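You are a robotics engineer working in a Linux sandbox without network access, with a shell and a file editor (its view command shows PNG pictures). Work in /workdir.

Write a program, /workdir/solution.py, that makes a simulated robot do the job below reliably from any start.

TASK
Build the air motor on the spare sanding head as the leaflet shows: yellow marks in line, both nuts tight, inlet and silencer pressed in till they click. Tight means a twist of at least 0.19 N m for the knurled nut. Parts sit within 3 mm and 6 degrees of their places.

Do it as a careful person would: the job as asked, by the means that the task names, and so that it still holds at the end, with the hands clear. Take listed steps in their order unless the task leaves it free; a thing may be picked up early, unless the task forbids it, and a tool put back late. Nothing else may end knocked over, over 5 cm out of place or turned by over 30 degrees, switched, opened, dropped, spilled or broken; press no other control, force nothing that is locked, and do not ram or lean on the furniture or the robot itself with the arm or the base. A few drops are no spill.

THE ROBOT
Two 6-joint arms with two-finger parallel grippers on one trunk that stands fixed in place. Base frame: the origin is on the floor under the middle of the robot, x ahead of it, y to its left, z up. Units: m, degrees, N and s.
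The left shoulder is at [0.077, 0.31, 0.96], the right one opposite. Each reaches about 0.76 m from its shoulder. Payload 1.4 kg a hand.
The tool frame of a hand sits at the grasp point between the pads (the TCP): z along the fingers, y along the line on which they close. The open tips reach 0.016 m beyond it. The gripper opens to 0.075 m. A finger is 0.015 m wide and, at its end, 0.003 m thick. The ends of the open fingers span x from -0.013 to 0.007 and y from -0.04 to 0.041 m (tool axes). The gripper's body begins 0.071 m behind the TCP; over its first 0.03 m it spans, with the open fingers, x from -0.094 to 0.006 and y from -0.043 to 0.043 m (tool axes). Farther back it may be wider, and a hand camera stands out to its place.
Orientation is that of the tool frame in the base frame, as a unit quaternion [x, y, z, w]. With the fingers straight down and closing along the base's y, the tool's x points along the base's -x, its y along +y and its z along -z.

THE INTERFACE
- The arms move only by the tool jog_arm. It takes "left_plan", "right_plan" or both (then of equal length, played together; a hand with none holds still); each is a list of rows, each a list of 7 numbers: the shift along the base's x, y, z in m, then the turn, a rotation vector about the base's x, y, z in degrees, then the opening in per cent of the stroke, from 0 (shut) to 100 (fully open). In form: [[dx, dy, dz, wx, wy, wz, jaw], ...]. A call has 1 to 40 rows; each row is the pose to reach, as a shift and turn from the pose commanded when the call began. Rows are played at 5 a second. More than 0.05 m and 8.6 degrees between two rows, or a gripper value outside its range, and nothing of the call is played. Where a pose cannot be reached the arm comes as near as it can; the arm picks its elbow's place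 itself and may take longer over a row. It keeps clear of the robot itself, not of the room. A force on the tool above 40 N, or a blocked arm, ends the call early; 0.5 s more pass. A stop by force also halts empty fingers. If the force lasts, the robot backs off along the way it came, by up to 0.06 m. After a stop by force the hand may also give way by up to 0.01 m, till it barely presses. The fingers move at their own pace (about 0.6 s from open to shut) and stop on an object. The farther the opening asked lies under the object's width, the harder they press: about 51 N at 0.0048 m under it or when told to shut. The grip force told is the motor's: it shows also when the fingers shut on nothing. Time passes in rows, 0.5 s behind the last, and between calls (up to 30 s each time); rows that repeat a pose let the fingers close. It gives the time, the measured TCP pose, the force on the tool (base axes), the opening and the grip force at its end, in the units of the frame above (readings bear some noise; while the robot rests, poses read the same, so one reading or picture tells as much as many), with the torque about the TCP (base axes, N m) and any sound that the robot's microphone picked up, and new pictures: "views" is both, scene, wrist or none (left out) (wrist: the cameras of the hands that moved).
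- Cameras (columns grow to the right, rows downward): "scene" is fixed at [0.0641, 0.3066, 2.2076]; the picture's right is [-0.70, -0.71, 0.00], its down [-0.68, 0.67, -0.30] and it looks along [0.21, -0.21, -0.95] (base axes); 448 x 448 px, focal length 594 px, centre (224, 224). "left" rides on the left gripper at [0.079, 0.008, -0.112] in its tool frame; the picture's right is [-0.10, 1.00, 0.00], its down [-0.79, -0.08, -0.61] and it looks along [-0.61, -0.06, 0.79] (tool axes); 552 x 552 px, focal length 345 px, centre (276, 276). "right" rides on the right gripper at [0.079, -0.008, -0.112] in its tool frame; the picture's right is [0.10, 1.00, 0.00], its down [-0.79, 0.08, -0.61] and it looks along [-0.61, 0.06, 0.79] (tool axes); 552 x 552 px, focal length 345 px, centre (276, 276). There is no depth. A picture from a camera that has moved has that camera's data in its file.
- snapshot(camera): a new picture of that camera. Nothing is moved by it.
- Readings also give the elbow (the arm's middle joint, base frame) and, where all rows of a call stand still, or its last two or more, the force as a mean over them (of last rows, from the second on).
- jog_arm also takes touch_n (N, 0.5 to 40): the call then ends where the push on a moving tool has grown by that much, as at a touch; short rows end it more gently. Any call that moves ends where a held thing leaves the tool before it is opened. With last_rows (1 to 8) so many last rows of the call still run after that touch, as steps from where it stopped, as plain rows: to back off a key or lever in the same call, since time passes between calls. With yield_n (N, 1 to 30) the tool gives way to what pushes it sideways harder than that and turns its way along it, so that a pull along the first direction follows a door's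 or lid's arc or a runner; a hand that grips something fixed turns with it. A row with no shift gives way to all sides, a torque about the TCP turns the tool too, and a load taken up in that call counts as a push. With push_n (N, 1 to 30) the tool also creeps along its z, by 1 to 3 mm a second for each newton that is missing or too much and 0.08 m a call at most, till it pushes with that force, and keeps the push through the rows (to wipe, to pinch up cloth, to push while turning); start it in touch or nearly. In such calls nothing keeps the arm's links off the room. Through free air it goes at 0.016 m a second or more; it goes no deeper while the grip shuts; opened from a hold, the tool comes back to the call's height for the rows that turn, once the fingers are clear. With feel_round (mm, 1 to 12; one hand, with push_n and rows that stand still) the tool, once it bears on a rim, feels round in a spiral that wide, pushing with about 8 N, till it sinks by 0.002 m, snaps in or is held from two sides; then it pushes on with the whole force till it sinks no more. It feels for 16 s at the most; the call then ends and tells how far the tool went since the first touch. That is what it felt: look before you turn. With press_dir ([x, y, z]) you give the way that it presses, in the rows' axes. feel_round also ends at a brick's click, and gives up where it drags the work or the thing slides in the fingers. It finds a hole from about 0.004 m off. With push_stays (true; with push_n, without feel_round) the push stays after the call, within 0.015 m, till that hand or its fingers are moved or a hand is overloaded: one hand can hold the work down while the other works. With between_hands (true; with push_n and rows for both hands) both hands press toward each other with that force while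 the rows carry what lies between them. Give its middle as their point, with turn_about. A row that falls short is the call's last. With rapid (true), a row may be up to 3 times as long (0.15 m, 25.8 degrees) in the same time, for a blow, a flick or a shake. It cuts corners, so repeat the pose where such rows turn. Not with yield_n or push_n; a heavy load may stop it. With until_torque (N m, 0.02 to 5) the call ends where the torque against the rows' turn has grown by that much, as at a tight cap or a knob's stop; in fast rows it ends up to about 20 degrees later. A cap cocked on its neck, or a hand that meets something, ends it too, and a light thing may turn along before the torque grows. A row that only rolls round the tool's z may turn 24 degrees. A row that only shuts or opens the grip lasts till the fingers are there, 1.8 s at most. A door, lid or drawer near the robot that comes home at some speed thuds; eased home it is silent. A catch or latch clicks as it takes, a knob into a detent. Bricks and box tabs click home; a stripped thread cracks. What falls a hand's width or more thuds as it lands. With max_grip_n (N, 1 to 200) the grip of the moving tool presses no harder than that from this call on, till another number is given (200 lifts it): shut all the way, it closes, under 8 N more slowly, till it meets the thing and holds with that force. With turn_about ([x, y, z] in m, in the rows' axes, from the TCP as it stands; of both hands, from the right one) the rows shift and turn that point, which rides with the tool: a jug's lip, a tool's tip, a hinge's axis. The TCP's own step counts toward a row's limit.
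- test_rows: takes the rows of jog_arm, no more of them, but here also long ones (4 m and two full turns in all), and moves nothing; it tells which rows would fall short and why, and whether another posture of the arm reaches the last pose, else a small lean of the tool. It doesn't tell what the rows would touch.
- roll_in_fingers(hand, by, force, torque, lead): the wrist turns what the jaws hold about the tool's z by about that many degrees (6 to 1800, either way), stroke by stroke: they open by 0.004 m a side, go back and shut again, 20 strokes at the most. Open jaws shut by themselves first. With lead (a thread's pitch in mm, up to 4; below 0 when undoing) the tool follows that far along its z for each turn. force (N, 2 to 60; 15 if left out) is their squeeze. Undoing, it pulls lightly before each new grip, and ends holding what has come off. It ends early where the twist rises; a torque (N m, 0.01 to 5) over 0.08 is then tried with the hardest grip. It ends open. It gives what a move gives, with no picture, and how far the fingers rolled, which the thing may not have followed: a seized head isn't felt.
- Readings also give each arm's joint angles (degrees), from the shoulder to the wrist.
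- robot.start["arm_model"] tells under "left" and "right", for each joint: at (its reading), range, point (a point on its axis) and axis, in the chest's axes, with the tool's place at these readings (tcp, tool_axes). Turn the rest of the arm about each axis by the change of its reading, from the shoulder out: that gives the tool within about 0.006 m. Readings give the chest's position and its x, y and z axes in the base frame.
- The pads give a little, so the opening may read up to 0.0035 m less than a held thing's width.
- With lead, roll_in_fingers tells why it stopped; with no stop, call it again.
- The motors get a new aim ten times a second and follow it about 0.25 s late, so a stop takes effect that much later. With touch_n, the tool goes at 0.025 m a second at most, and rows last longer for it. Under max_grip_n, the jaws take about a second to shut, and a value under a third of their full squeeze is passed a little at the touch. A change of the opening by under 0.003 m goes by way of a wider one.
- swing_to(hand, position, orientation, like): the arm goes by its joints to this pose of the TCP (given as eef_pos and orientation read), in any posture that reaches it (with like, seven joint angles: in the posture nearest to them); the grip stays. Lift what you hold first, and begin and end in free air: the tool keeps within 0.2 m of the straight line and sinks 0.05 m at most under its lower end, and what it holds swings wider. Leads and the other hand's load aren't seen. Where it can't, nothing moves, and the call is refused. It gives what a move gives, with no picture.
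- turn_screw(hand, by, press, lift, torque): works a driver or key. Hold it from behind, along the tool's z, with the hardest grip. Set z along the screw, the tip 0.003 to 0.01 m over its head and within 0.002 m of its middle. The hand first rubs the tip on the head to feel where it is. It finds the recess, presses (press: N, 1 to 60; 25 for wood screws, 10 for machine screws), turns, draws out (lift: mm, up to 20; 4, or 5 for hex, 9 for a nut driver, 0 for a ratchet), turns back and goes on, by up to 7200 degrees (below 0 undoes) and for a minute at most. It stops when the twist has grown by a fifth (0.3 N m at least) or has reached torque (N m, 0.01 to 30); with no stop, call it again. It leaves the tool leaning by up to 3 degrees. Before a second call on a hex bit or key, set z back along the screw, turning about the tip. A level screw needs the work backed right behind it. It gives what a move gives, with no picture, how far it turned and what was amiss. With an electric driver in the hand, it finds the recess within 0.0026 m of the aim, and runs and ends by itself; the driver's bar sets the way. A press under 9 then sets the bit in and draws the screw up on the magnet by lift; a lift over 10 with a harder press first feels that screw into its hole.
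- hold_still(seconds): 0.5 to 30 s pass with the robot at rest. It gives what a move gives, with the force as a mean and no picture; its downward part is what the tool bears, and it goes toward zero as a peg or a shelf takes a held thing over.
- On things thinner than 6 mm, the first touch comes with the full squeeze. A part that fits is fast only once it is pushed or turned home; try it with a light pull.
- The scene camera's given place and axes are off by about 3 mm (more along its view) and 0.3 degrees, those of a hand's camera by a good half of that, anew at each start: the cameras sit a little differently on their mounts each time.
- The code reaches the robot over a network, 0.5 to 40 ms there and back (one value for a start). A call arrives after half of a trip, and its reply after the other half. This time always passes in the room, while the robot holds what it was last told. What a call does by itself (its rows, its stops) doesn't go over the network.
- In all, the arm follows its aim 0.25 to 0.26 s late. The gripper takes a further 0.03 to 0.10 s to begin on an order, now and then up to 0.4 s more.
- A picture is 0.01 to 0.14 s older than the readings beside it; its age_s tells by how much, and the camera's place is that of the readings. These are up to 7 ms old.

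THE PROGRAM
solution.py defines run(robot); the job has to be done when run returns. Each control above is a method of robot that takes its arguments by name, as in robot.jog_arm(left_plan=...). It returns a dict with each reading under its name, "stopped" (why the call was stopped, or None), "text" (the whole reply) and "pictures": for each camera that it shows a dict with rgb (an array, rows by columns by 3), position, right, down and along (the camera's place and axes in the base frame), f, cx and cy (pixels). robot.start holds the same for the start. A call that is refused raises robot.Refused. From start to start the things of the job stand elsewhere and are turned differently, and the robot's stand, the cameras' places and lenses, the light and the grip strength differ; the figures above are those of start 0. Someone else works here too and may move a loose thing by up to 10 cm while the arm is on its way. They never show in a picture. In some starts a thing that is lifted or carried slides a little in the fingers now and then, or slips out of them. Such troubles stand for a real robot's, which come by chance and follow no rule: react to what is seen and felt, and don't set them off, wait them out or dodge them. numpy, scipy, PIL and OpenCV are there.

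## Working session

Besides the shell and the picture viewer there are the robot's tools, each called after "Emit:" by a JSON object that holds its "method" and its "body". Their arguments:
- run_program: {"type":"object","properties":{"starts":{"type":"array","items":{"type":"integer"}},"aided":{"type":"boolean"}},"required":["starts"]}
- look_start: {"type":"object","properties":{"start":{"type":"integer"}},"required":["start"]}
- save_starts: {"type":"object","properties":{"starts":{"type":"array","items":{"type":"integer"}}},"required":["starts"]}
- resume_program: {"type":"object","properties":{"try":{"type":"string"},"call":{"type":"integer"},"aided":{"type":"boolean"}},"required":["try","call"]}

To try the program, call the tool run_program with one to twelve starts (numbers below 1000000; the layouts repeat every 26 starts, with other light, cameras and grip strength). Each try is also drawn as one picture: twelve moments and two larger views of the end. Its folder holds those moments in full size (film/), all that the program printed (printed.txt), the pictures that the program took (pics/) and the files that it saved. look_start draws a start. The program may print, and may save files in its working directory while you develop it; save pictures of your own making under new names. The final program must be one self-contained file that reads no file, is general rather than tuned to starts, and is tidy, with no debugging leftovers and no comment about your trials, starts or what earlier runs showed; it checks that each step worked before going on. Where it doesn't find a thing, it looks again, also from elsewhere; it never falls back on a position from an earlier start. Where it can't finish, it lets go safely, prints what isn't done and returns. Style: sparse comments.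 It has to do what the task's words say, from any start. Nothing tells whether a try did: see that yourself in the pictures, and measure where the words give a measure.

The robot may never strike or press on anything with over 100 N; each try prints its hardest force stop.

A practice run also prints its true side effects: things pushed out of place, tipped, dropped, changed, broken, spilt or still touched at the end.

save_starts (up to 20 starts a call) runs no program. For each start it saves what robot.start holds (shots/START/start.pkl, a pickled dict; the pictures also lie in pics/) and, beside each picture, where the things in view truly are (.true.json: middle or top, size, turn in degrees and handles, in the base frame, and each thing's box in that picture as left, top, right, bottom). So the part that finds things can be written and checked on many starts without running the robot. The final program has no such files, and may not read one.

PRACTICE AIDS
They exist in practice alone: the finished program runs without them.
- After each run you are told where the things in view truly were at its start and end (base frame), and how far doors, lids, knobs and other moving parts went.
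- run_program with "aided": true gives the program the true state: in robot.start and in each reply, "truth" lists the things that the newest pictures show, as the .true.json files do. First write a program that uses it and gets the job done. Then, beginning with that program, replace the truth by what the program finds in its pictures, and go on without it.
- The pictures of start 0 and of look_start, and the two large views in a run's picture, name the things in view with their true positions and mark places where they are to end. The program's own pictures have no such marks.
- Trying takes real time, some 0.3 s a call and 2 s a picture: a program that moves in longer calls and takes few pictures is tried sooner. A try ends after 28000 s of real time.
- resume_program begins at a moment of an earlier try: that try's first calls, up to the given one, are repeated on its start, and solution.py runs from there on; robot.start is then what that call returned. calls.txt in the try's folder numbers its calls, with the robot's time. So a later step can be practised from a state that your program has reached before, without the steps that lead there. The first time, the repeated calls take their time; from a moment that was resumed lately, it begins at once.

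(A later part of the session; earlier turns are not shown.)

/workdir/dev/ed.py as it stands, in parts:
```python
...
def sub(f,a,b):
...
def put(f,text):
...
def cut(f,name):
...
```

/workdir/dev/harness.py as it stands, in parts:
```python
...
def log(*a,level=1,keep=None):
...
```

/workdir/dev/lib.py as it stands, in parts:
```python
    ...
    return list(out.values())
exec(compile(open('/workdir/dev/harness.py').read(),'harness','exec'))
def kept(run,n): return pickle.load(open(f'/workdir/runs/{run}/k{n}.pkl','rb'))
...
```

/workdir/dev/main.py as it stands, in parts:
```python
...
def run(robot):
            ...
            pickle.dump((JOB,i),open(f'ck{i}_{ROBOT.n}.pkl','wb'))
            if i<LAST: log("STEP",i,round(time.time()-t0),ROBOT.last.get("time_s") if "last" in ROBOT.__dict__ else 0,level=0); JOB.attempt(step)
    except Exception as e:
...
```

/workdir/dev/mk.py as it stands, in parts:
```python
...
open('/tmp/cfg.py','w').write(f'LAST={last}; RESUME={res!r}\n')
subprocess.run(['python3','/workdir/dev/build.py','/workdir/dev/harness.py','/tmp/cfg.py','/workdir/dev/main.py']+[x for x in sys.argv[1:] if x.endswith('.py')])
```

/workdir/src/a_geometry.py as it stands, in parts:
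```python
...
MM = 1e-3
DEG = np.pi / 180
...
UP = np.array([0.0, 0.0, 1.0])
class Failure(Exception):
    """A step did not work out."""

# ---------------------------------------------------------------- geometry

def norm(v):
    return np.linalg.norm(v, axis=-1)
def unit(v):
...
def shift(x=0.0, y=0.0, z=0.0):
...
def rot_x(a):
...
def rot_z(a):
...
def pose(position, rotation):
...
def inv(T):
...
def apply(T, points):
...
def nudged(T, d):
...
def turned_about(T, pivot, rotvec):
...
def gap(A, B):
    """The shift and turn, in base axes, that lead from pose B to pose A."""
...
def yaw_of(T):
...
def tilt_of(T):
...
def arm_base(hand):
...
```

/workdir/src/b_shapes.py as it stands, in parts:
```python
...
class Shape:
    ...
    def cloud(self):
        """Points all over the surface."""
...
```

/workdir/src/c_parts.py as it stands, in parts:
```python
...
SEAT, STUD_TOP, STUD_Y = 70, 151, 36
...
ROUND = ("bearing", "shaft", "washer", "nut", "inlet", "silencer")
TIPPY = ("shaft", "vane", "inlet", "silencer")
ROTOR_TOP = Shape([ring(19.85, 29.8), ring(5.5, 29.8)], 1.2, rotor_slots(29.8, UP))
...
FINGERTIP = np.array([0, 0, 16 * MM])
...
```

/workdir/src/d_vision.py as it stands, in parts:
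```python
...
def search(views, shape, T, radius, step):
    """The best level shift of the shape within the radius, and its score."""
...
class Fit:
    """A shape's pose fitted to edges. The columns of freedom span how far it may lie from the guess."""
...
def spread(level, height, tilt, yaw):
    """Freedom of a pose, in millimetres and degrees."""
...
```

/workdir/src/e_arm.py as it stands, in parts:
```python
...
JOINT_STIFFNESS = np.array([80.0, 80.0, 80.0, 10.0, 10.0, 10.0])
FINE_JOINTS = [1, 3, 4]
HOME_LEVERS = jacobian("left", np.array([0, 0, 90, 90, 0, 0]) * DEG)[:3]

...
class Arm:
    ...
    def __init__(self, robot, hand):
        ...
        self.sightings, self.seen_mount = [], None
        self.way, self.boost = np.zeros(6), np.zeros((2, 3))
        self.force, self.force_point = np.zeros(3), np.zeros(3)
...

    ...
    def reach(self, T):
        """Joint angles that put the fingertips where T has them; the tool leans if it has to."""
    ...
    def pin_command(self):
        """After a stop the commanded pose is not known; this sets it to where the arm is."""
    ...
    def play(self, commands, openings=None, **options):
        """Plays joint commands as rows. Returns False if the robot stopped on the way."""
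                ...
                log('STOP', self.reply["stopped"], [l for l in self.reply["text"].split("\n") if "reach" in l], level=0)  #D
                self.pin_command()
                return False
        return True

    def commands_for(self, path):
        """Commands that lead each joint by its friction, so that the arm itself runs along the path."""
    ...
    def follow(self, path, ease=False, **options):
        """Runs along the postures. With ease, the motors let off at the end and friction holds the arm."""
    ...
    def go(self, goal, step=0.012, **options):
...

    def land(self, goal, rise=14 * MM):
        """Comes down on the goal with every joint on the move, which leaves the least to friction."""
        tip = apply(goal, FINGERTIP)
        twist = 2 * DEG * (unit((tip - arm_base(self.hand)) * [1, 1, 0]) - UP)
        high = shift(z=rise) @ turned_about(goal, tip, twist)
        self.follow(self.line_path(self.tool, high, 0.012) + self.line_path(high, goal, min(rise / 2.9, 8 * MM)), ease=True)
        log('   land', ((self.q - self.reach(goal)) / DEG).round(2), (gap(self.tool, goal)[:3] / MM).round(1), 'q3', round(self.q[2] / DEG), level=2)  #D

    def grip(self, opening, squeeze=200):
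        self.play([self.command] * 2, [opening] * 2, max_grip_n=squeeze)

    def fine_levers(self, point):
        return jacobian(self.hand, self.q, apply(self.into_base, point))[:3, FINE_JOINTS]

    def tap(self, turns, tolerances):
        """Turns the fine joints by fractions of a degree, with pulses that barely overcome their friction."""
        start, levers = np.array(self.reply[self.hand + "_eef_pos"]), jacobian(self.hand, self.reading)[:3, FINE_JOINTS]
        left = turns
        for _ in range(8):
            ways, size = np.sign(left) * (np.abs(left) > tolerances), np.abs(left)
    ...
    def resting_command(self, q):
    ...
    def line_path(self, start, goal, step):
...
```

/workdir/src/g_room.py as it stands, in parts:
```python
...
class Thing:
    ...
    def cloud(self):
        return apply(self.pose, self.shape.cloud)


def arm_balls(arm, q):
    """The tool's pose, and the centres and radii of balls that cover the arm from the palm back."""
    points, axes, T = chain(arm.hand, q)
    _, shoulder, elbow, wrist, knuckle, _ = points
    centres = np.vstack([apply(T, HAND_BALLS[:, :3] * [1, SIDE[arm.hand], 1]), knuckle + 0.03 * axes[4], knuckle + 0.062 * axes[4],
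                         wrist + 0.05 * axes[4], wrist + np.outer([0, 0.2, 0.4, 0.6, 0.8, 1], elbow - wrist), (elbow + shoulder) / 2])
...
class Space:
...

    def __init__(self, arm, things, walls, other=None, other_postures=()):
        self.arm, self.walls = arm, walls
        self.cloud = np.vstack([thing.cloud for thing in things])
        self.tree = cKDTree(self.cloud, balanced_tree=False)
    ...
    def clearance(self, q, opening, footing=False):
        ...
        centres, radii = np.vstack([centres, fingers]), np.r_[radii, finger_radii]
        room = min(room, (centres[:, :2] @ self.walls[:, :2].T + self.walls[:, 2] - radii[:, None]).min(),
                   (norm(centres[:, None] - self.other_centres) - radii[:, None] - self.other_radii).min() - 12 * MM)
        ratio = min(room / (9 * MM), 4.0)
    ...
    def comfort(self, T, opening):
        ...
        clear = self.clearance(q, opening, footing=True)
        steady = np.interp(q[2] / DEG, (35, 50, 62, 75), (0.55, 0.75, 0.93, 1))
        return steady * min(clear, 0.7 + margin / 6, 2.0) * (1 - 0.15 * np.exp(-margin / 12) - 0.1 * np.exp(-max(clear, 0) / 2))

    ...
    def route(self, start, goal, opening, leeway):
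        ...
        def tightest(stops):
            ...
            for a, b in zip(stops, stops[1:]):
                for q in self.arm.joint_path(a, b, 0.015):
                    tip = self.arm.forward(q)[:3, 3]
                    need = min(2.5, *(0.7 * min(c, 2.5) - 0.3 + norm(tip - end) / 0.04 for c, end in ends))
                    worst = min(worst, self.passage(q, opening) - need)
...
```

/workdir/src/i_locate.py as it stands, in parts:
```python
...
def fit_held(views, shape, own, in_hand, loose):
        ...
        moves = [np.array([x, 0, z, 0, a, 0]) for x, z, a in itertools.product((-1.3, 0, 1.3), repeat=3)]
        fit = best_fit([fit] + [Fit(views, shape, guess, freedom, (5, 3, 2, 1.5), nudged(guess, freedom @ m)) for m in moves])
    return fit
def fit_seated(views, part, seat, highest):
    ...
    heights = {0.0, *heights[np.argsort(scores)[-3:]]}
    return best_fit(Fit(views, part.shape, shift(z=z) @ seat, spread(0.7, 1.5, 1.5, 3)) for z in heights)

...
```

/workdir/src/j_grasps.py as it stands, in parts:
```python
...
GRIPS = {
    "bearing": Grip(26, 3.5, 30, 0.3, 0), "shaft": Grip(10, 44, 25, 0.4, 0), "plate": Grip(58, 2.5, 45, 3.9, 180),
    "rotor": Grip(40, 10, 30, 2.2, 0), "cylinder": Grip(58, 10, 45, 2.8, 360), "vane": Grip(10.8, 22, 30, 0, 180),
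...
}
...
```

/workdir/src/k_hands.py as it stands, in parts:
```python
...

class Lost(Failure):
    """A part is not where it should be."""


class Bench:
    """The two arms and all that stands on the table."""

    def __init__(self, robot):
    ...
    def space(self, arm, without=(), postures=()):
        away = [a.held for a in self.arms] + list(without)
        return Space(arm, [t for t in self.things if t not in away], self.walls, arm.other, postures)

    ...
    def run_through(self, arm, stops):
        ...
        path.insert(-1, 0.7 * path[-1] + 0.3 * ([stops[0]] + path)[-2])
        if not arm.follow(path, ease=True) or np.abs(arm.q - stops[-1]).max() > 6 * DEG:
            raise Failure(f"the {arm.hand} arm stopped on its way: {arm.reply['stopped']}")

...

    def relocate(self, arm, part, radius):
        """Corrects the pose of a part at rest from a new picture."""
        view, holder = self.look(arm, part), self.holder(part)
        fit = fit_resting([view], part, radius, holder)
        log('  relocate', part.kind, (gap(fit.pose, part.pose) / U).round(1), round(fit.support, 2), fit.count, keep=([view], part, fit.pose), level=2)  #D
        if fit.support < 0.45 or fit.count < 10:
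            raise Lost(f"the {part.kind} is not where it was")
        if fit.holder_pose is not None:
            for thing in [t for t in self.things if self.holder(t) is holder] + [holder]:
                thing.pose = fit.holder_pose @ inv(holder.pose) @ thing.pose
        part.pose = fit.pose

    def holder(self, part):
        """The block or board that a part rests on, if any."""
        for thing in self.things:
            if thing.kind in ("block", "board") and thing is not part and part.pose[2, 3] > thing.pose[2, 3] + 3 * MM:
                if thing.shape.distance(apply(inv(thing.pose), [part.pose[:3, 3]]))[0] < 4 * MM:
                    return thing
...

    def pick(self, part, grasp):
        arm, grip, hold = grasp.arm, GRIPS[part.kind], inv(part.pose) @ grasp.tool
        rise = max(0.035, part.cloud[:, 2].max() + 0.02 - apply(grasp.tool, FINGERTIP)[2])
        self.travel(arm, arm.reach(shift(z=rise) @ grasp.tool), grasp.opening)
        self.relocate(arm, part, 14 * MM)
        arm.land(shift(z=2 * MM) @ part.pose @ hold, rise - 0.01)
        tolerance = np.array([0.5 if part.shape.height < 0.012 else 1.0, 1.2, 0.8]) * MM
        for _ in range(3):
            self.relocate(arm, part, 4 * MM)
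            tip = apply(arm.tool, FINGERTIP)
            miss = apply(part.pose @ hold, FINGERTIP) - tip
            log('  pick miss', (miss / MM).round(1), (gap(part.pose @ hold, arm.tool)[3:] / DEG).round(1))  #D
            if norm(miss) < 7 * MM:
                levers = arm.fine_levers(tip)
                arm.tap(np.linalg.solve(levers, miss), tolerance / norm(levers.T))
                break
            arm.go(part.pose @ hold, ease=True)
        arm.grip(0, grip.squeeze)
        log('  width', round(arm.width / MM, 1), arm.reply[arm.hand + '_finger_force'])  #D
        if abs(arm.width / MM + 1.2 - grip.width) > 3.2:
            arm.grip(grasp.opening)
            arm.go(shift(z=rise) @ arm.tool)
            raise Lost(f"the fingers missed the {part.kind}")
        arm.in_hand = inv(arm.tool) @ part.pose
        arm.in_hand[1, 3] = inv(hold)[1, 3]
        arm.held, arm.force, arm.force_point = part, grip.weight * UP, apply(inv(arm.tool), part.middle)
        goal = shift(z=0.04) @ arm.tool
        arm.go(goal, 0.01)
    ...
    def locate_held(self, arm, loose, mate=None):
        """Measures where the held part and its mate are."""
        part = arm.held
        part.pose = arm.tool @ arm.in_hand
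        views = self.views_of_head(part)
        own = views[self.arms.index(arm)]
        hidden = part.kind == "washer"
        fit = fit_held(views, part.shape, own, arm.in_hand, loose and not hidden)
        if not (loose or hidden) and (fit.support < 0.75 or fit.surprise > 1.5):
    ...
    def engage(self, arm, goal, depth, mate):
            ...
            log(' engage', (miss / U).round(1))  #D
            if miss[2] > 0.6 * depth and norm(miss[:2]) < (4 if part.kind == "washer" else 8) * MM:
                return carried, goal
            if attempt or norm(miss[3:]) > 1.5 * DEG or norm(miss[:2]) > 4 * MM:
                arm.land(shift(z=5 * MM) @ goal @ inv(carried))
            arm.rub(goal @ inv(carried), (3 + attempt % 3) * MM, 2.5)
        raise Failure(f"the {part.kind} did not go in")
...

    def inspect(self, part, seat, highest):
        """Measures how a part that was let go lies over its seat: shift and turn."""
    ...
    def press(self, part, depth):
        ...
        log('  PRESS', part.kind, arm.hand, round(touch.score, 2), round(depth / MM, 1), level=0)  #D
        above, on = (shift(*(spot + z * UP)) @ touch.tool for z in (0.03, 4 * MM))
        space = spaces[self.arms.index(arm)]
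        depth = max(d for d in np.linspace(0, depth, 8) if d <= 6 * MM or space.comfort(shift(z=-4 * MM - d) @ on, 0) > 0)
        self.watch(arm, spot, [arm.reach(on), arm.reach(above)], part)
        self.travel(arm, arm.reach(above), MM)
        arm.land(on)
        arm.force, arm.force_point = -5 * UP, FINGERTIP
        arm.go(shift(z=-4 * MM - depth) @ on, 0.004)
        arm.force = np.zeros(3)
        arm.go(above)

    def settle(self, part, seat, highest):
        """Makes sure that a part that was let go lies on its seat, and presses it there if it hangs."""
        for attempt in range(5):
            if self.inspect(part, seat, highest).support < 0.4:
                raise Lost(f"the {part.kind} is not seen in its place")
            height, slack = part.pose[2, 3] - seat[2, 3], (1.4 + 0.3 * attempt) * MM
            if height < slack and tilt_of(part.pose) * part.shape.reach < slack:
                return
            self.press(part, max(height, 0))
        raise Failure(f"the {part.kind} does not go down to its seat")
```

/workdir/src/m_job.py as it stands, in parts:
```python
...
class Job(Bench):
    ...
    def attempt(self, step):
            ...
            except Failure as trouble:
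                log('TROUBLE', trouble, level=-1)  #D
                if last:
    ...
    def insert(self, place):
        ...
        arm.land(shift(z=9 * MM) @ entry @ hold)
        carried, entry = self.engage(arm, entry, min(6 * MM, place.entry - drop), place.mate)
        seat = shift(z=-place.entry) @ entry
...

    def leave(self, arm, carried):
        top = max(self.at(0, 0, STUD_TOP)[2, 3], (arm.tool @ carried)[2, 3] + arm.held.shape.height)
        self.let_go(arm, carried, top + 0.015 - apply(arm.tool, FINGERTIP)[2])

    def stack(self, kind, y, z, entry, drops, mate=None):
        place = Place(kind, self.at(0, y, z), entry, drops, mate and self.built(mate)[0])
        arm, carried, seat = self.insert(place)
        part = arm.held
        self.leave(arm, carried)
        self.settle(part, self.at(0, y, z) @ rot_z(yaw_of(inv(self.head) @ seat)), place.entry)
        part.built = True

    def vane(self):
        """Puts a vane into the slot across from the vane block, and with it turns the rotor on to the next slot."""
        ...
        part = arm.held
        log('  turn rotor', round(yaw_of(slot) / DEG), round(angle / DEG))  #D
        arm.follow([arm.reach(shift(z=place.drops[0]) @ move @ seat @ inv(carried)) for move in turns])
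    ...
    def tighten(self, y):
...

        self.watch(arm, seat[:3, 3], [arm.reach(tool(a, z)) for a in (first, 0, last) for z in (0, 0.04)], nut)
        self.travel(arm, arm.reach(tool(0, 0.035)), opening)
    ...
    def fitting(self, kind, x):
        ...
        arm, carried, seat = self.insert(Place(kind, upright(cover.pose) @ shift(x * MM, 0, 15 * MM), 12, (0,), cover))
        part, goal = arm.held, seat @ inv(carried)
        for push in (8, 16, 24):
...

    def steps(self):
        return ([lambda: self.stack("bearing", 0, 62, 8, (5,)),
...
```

```bash
cd /workdir/dev; cat > t.py <<'E'
from ed import *
cut('e','tap'); cut('e','fine_levers')
sub('e','FINE_JOINTS = [1, 3, 4]\n','')
sub('e','self.way, self.boost = np.zeros(6), np.zeros((2, 3))','self.way, self.trim = np.zeros(6), np.zeros(3)')
put('e','''
    def land(self, goal, rise=14 * MM):
        """Comes down on the goal with every joint on the move, which leaves the least to friction.

        What it misses by is allowed for at the next landing.
        """
        aim = shift(*self.trim) @ goal
        tip, q = apply(aim, FINGERTIP), self.reach(aim)
        out = unit((tip - arm_base(self.hand)) * [1, 1, 0])
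        twists = [DEG * (2 * (out - UP) + lean * np.cross(UP, out)) for lean in (0, -1.5, 1.5, -3, 3)]
        high = max((shift(z=14 * MM) @ turned_about(aim, tip, twist) for twist in twists),
                   key=lambda T: min(np.abs(self.reach(T) - q)[1:4].min(), 1.5 * DEG))
        stops = [self.tool] + [shift(z=rise - 14 * MM) @ high] * int(rise > 18 * MM) + [high]
        path = [step for a, b in zip(stops, stops[1:]) for step in self.line_path(a, b, 0.012)]
        self.follow(path + self.line_path(high, aim, 4.9 * MM), ease=True)
        miss = apply(goal, FINGERTIP) - apply(self.tool, FINGERTIP)
        self.trim = np.clip(self.trim + 0.65 * np.clip(miss, -4 * MM, 4 * MM), -6 * MM, 6 * MM)
        log('   land', ((self.q - q) / DEG).round(2), (-miss / MM).round(1), 'q3', round(self.q[2] / DEG), level=2)  #D
''')
put('e','''
    def rub(self, goal, radius, push, way=1):
        """Comes down on the goal and circles round it under a light push, so that a part finds its hole."""
        commands, weight = self.commands_for(self.line_path(self.tool, goal, 2 * MM)), self.force
        self.force = weight - push * UP
        radii = radius * np.interp(np.arange(32), (0, 20, 28, 31), (0.3, 1, 0.6, 0))
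        spiral = radii * np.exp(0.9j * way * np.arange(32) + 1j * radius / MM)
        commands += self.commands_for([self.reach(shift(p.real, p.imag) @ goal) for p in spiral])
        self.way[:] = 0
        self.play(commands[:1] + commands + [self.resting_command(self.reach(goal))])
        self.force = weight
''')
sub('e','''                self.pin_command()
                return False''','''                slipped = self.held if "left the tool" in (self.reply["stopped"] or "") else None
                self.pin_command()
                self.other.pin_command()
                if slipped:
                    self.held = None
                    raise Lost(f"the {slipped.kind} slipped out of the fingers")
                return False''')
sub('a','''

# ---------------------------------------------------------------- geometry''','''

class Lost(Failure):
    """A part is not where it should be."""


# ---------------------------------------------------------------- geometry''')
sub('k','''class Lost(Failure):
    """A part is not where it should be."""


''','')
sub('k',"return Space(arm, [t for t in self.things if t not in away], self.walls, arm.other, postures)","return Space(arm, [t for t in self.things if t not in away], self.walls, postures or [posture(arm.other, *REST)])")
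sub('g','walls, other=None, other_postures=()):\n        self.arm, self.walls = arm, walls','walls, other_postures):\n        self.arm, self.walls, other = arm, walls, arm.other')
sub('g','self.cloud = np.vstack([thing.cloud for thing in things])','self.cloud = np.vstack([thing.guard for thing in things])')
sub('g','''        return apply(self.pose, self.shape.cloud)
''','''        return apply(self.pose, self.shape.cloud)

    @property
    def guard(self):
        """The cloud, made wider for a fitting that stands free, as a touch would tip it over."""
        wide = 1.6 if self.kind in FITTINGS and not self.built and tilt_of(self.pose) < 0.5 else 1
        return apply(self.pose, self.shape.cloud * [wide, wide, 1])
''')
sub('c','TIPPY = ("shaft", "vane", "inlet", "silencer")','FITTINGS = ("inlet", "silencer")\nTIPPY = ("shaft", "vane") + FITTINGS')
sub('g','''(0.55, 0.75, 0.93, 1))
''','''(0.45, 0.62, 0.88, 1))
        sight = apply(T, np.linspace(0.7 * FINGERTIP, self.arm.mount[:3, 3], 20)[3:-2])
        steady *= np.interp(self.tree.query(sight, distance_upper_bound=0.012)[0].min(), (4 * MM, 9 * MM), (0.7, 1))
''')
sub('g','''        room = min(room, (centres[:, :2] @ self.walls[:, :2].T + self.walls[:, 2] - radii[:, None]).min(),
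                   (norm(centres[:, None] - self.other_centres) - radii[:, None] - self.other_radii).min() - 12 * MM)''','''        room = min(room, (centres[:, :2] @ self.walls[:, :2].T + self.walls[:, 2] - radii[:, None]).min(),
                   (norm(centres[:, None] - self.other_centres) - radii[:, None] - self.other_radii).min() - 18 * MM)''')
sub('g','''for q in self.arm.joint_path(a, b, 0.015):''','''for q in self.arm.joint_path(a, b, 0.012):''')
sub('g','''- 0.3 + norm(tip - end) / 0.04 for c, end in ends))''','''- 0.3 + norm((tip - end) / [0.02, 0.02, 0.08]) for c, end in ends))''')
sub('k','''        if not arm.follow(path, ease=True) or np.abs(arm.q - stops[-1]).max() > 6 * DEG:
            raise Failure(f"the {arm.hand} arm stopped on its way: {arm.reply['stopped']}")''','''        arm.trim = np.zeros(3)
        if not arm.follow(path, ease=True) or np.abs(arm.q - stops[-1]).max() > 8 * DEG:
            raise Failure(f"the {arm.hand} arm stopped on its way")''')
put('k','''
    def relocate(self, arm, part, radius):
        """Corrects the pose of a part at rest from a new picture; a hidden part goes by its holder, or stays as it was."""
        view, holder = self.look(arm, part), self.holder(part)
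        if holder:
            fit = fit_resting([view], holder, radius)
            holder = holder if fit.support > 0.4 else None
        if holder:
            for thing in [t for t in self.things if self.holder(t) is holder] + [holder]:
                thing.pose = fit.pose @ inv(holder.pose) @ thing.pose
        fit = fit_resting([view], part, radius, bool(holder))
        log('  relocate', part.kind, (gap(fit.pose, part.pose) / U).round(1), round(fit.support, 2), fit.count, keep=([view], part, fit.pose), level=2)  #D
        if fit.count >= 10 and fit.support > 0.45:
            part.pose = fit.pose
        elif fit.count >= 20 and not (holder and fit.support > 0.1):
            raise Lost(f"the {part.kind} is not where it was")
''')
put('i','''
def fit_resting(views, part, radius, in_holder=False):
    """A part that rests near its last known pose, on the table or in a holder whose pose is known."""
    wide, angular = radius > 8 * MM, part.kind not in ROUND or tilt_of(part.pose) > 1
    if in_holder:
        start = search(views, part.shape, part.pose, 4 * MM, 0.4 * MM)[0]
        return best_fit(Fit(views, part.shape, part.pose, spread(1.5, 0.2, 2, 4 * angular), start=T) for T in (start, part.pose))
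    found = [search(views, part.shape, nudged(part.pose, [0, 0, z * MM, 0, 0, a * DEG]), radius, max(0.5 * MM, radius / 16))
             for z in ((-4, 0, 4) if wide else (0,)) for a in ((-4, 0, 4) if wide and angular else (0,))]
    starts = [T for T, _ in sorted(found, key=lambda f: -f[1])[:3]] + [part.pose]
    freedom = spread(radius / MM / 2, 2.5 if wide else 1.5, 0.5, 4 * angular)
    return best_fit(Fit(views, part.shape, part.pose, freedom, (4, 3, 2, 1.5), start) for start in starts)
''')
put('k','''
    def pick(self, part, grasp):
        arm, grip, hold = grasp.arm, GRIPS[part.kind], inv(part.pose) @ grasp.tool
        rise = max(0.035, part.cloud[:, 2].max() + 0.02 - apply(grasp.tool, FINGERTIP)[2])
        self.travel(arm, arm.reach(shift(z=rise) @ grasp.tool), grasp.opening)
        self.relocate(arm, part, 14 * MM)
        thin = np.ptp(part.cloud[:, 2]) < 0.012
        arm.land(shift(z=2 * MM * thin) @ part.pose @ hold, rise - 0.01)
        for attempt in range(6):
            if attempt < 2:
                self.relocate(arm, part, 4 * MM)
            miss = apply(part.pose @ hold, FINGERTIP) - apply(arm.tool, FINGERTIP)
            log('  pick miss', (miss / MM).round(1), (gap(part.pose @ hold, arm.tool)[3:] / DEG).round(1))  #D
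            if attempt == 5 or max(norm(miss[:2]) / 1.7, abs(miss[2]) / (0.7 if thin else 1.5)) < (1 + 0.25 * attempt) * MM:
                break
            arm.land(part.pose @ hold)
        arm.grip(0, grip.squeeze)
        log('  width', round(arm.width / MM, 1), arm.reply[arm.hand + '_finger_force'])  #D
        if abs(arm.width / MM + 1.2 - grip.width) > 3.2:
            arm.grip(grasp.opening)
            arm.go(shift(z=rise) @ arm.tool)
            raise Lost(f"the fingers missed the {part.kind}")
        arm.in_hand = inv(arm.tool) @ part.pose
        arm.in_hand[1, 3] = inv(hold)[1, 3]
        arm.held, arm.force, arm.force_point = part, grip.weight * UP, apply(inv(arm.tool), part.middle)
        arm.go(shift(z=0.04) @ arm.tool, 0.01)
''')
sub('k','''            if miss[2] > 0.6 * depth and norm(miss[:2]) < (4 if part.kind == "washer" else 8) * MM:
                return carried, goal
''','''            if miss[2] > depth and norm(miss[:2]) < min(1.5 * MM + 1.2 * miss[2], 8 * MM):
                return carried, goal
''')
sub('k','''            arm.rub(goal @ inv(carried), (3 + attempt % 3) * MM, 2.5)''','''            if attempt < 11:
                push = 1.3 if part.kind == "bearing" else 2.5
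                arm.rub(goal @ inv(carried), (3.5, 4.5, 6, 5, 7.5)[attempt % 5] * MM, push, (-1) ** attempt)''')
sub('m','min(6 * MM, place.entry - drop), place.mate)','np.interp(place.entry - drop, (3 * MM, 7 * MM), (0.8 * MM, 3.8 * MM)), place.mate)')
sub('j','"bearing": Grip(26, 3.5, 30,','"bearing": Grip(26, 3.5, 45,')
sub('k','''        views = self.views_of_head(part)
        fit = fit_seated(''','''        views = self.views_of_head(part)
        for view in views:
            view.screens = [(shape, shift(z=-1.2 * MM) @ T) for shape, T in view.screens]
        fit = fit_seated(''')
sub('i','''    return best_fit(Fit(views, part.shape, shift(z=z) @ seat, spread(0.7, 1.5, 1.5, 3)) for z in heights)''','''    fit = best_fit(Fit(views, part.shape, shift(z=z) @ seat, spread(0.7, 1.5, 1.5, 3)) for z in heights)
    if part.kind == "bearing" and fit.support < 0.75:
        cocked = [shift(z=z * MM) @ seat @ rot_z(a * DEG) @ rot_x(14 * DEG) for z in (3, 6, 9) for a in range(0, 360, 60)]
        fit = best_fit([fit] + [Fit(views, part.shape, T, spread(1.5, 2, 6, 0)) for T in cocked])
    return fit''')
sub('i','''        fit = best_fit([fit] + [Fit(views, shape, guess, freedom, (5, 3, 2, 1.5), nudged(guess, freedom @ m)) for m in moves])''','''        freedom = freedom * [1, 1, 1, 1, 2.5, 1]
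        fit = best_fit([fit] + [Fit(views, shape, guess, freedom, (5, 3, 2, 1.5), nudged(guess, freedom @ m)) for m in moves])''')
sub('k','''        above, on = (shift(*(spot + z * UP)) @ touch.tool for z in (0.03, 4 * MM))
        space = spaces[self.arms.index(arm)]
        depth = max(d for d in np.linspace(0, depth, 8) if d <= 6 * MM or space.comfort(shift(z=-4 * MM - d) @ on, 0) > 0)
        self.watch(arm, spot, [arm.reach(on), arm.reach(above)], part)
        self.travel(arm, arm.reach(above), MM)
        arm.land(on)
        arm.force, arm.force_point = -5 * UP, FINGERTIP
        arm.go(shift(z=-4 * MM - depth) @ on, 0.004)
        arm.force = np.zeros(3)
        arm.go(above)
''','''        on = shift(*spot) @ touch.tool
        above = shift(z=max(0.03, self.at(0, 0, STUD_TOP + 15)[2, 3] - spot[2])) @ on
        self.watch(arm, spot, [arm.reach(on), arm.reach(above)], part)
        self.travel(arm, arm.reach(above), MM)
        arm.land(shift(z=5 * MM) @ on, above[2, 3] - on[2, 3] - 0.015)
        arm.force_point = FINGERTIP
        arm.rub(shift(z=-min(depth, 4 * MM)) @ on, 3 * MM, 2.5)
        arm.go(above)
''')
put('k','''
    def settle(self, part, seat, highest):
        """Makes sure that a part that was let go lies on its seat, and presses it there if it hangs.

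        Returns False if the part is not there at all.
        """
        for attempt in range(6):
            seen = self.inspect(part, seat, highest).support > 0.4
            for arm in self.arms:
                if not seen:
                    self.park(arm)
                    self.watch(arm, apply(seat, part.shape.height * UP), [arm.q], part)
                    seen = self.inspect(part, seat, highest, [arm.other]).support > 0.35
            if not seen:
                return False
            height, slack = part.pose[2, 3] - seat[2, 3], (1.7 + 0.25 * attempt) * MM
            if height < slack and tilt_of(part.pose) * part.shape.reach < slack:
                return True
            self.press(part, max(height, 0))
        raise Failure(f"the {part.kind} does not go down to its seat")
''')
sub('k','def inspect(self, part, seat, highest):','def inspect(self, part, seat, highest, arms=None):')
sub('k','''        views = self.views_of_head(part)
        for view in views:
            view.screens = [(shape''','''        views = self.views_of_head(part, arms)
        for view in views:
            view.screens = [(shape''')
sub('m','for a in (first, 0, last) for z in (0, 0.04)], nut)','for a in np.r_[0, np.linspace(first, last, 9)] for z in (0, 0.035)], nut)')
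put('m','''
    def leave(self, arm, carried):
        part = arm.held
        top = max(self.at(0, 0, STUD_TOP)[2, 3], (arm.tool @ carried)[2, 3] + part.shape.height)
        self.let_go(arm, carried, top + 0.015 - apply(arm.tool, FINGERTIP)[2])
        part.built = True
        return part
''')
put('m','''
    def stack(self, kind, y, z, entry, drops, mate=None):
        place = Place(kind, self.at(0, y, z), entry, drops, mate and self.built(mate)[0])
        arm, carried, seat = self.insert(place)
        return self.leave(arm, carried), place.pose @ rot_z(yaw_of(inv(self.head) @ seat)), place.entry
''')
sub('m','''        self.leave(arm, carried)
        self.settle(part, turns[-1] @ seat, place.entry)
        part.built = True
''','''        return self.leave(arm, carried), turns[-1] @ seat, place.entry
''')
sub('m','''        part = arm.held
        log('  turn rotor''','''        log('  turn rotor''')
sub('m','''        self.leave(arm, carried)
        if not clicked:
            self.settle(part, seat @ shift(z=2 * MM), 0.012)
        part.built = True
''','''        part = self.leave(arm, carried)
        return None if clicked else (part, seat @ shift(z=2 * MM), 0.012)
''')
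sub('m','part, goal = arm.held, seat @ inv(carried)','goal = seat @ inv(carried)')
sub('m','''    def steps(self):''','''    def carry_out(self, step):
        """Does a step. If it gives back a part and its seat, that is checked, and the step is done again if the part is gone."""
        for _ in range(3):
            placed = self.attempt(step)
            if not placed or self.attempt(functools.partial(self.settle, *placed)):
                return
            log('TROUBLE', placed[0].kind, 'gone', level=-1)  #D
            self.things.remove(placed[0])
            self.recover()
        raise Failure("the part does not stay in its place")

    def steps(self):''')
sub('dev/main.py','JOB.attempt(step)','JOB.carry_out(step)')
sub('m',"log('TROUBLE', trouble, level=-1)  #D","log('TROUBLE', trouble, level=-1); dump_state()  #D")
open('/workdir/dev/harness.py','a').write('''
def dump_state():
    import traceback; log(traceback.format_exc().replace('\\n',' | '),level=4); pickle.dump((JOB,0),open(f'st{ROBOT.n}.pkl','wb'))
''')
E
python3 t.py; for s in 27 50; do ./lg 031_start$s 540 900 1 | grep stroke | tail -4 | cut -c1-90; done;  ./lg 031_start50 640 790 1 | grep stroke | sed -n '1,2p;4p;13,17p'| cut -c1-90; ./lg 031_start51 1100 1254 1 | grep stroke | tail -3
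```

```text
669 stroke 14 .3 70 [-.01 .01 0 0 .03] .05 34 .024
680 stroke 15 .5 70 [.02 -.01 -.03 0 0] .05 34 .0235
689 stroke 16 .3 70 [.02 .01 0 .04 .05] .05 34 .0236
696 stroke 17 .0 42 [.16 .15 .3] .05 34 .0235
869 stroke 13 1.0 140 [.03] .07 0 .024
878 stroke 14 .6 70 [.01 .01 .03 .02 .03] .07 34 .0234
889 stroke 15 .6 70 [.02 -.01 .04 .04 .04] .07 34 .0239
898 stroke 16 .4 70 [.03 .01 0 .03 0] .07 34 .0239
657 stroke 0 7.4 160 [0] .06 0 .0241
662 stroke 1 6.9 160 [.01] .06 0 .0237
674 stroke 3 5.3 160 [-.02] .06 0 .0244
727 stroke 12 .5 70 [-.01 .02 0 0 0] .06 34 .0239
736 stroke 13 .3 70 [.02 -.01 -.03 0 -.01] .06 34 .0242
745 stroke 14 .1 70 [-.01 .02 0 0 0] .06 34 .0238
756 stroke 15 -.1 70 [.04 -.04 .01 .11 .18] .06 34 .0237
762 stroke 16 -.1 28 [.12 .33] .06 42 .0235
1233 stroke 16 .5 70 [.03 0 .01 -.02 .04] .1 34 .0234
1242 stroke 17 .2 70 [0 -.01 .04 .03 -.02] .1 34 .0237
1249 stroke 18 -.0 42 [.02 .09 .33] .1 34 .0236
```

```bash
cd /workdir; ls; ls dev src; wc -l src/*.py
```

```text
dev
pics
runs
shots
solution.py
src
start0
view
dev:
base0.py
build.py
cal1.pkl
cal1.py
cal2.py
cal3.pkl
cal3.py
cal4.py
cal5.py
cal6.py
e1.py
e2.py
e3.py
e4.py
e5.py
e6.py
ed.py
fr.pkl
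g1.py
g2.py
g3.py
g4.py
harness.py
heads.pkl
kin0.py
lay.py
layouts.pkl
lg
lib.py
main.py
mk.py
mont.py
p1.py
p2.py
p3.py
sh.py
show.py
sm.py
t.py
t1.py
t2.py
w.py
x1.py
x2.py
x3.py

src:
a_geometry.py
b_shapes.py
c_parts.py
d_vision.py
e_arm.py
f_head.py
g_room.py
h_survey.py
i_locate.py
j_grasps.py
k_hands.py
m_job.py
   175 src/a_geometry.py
   159 src/b_shapes.py
    80 src/c_parts.py
   181 src/d_vision.py
   283 src/e_arm.py
    82 src/f_head.py
   151 src/g_room.py
    78 src/h_survey.py
    72 src/i_locate.py
   139 src/j_grasps.py
   270 src/k_hands.py
   309 src/m_job.py
  1979 total
```

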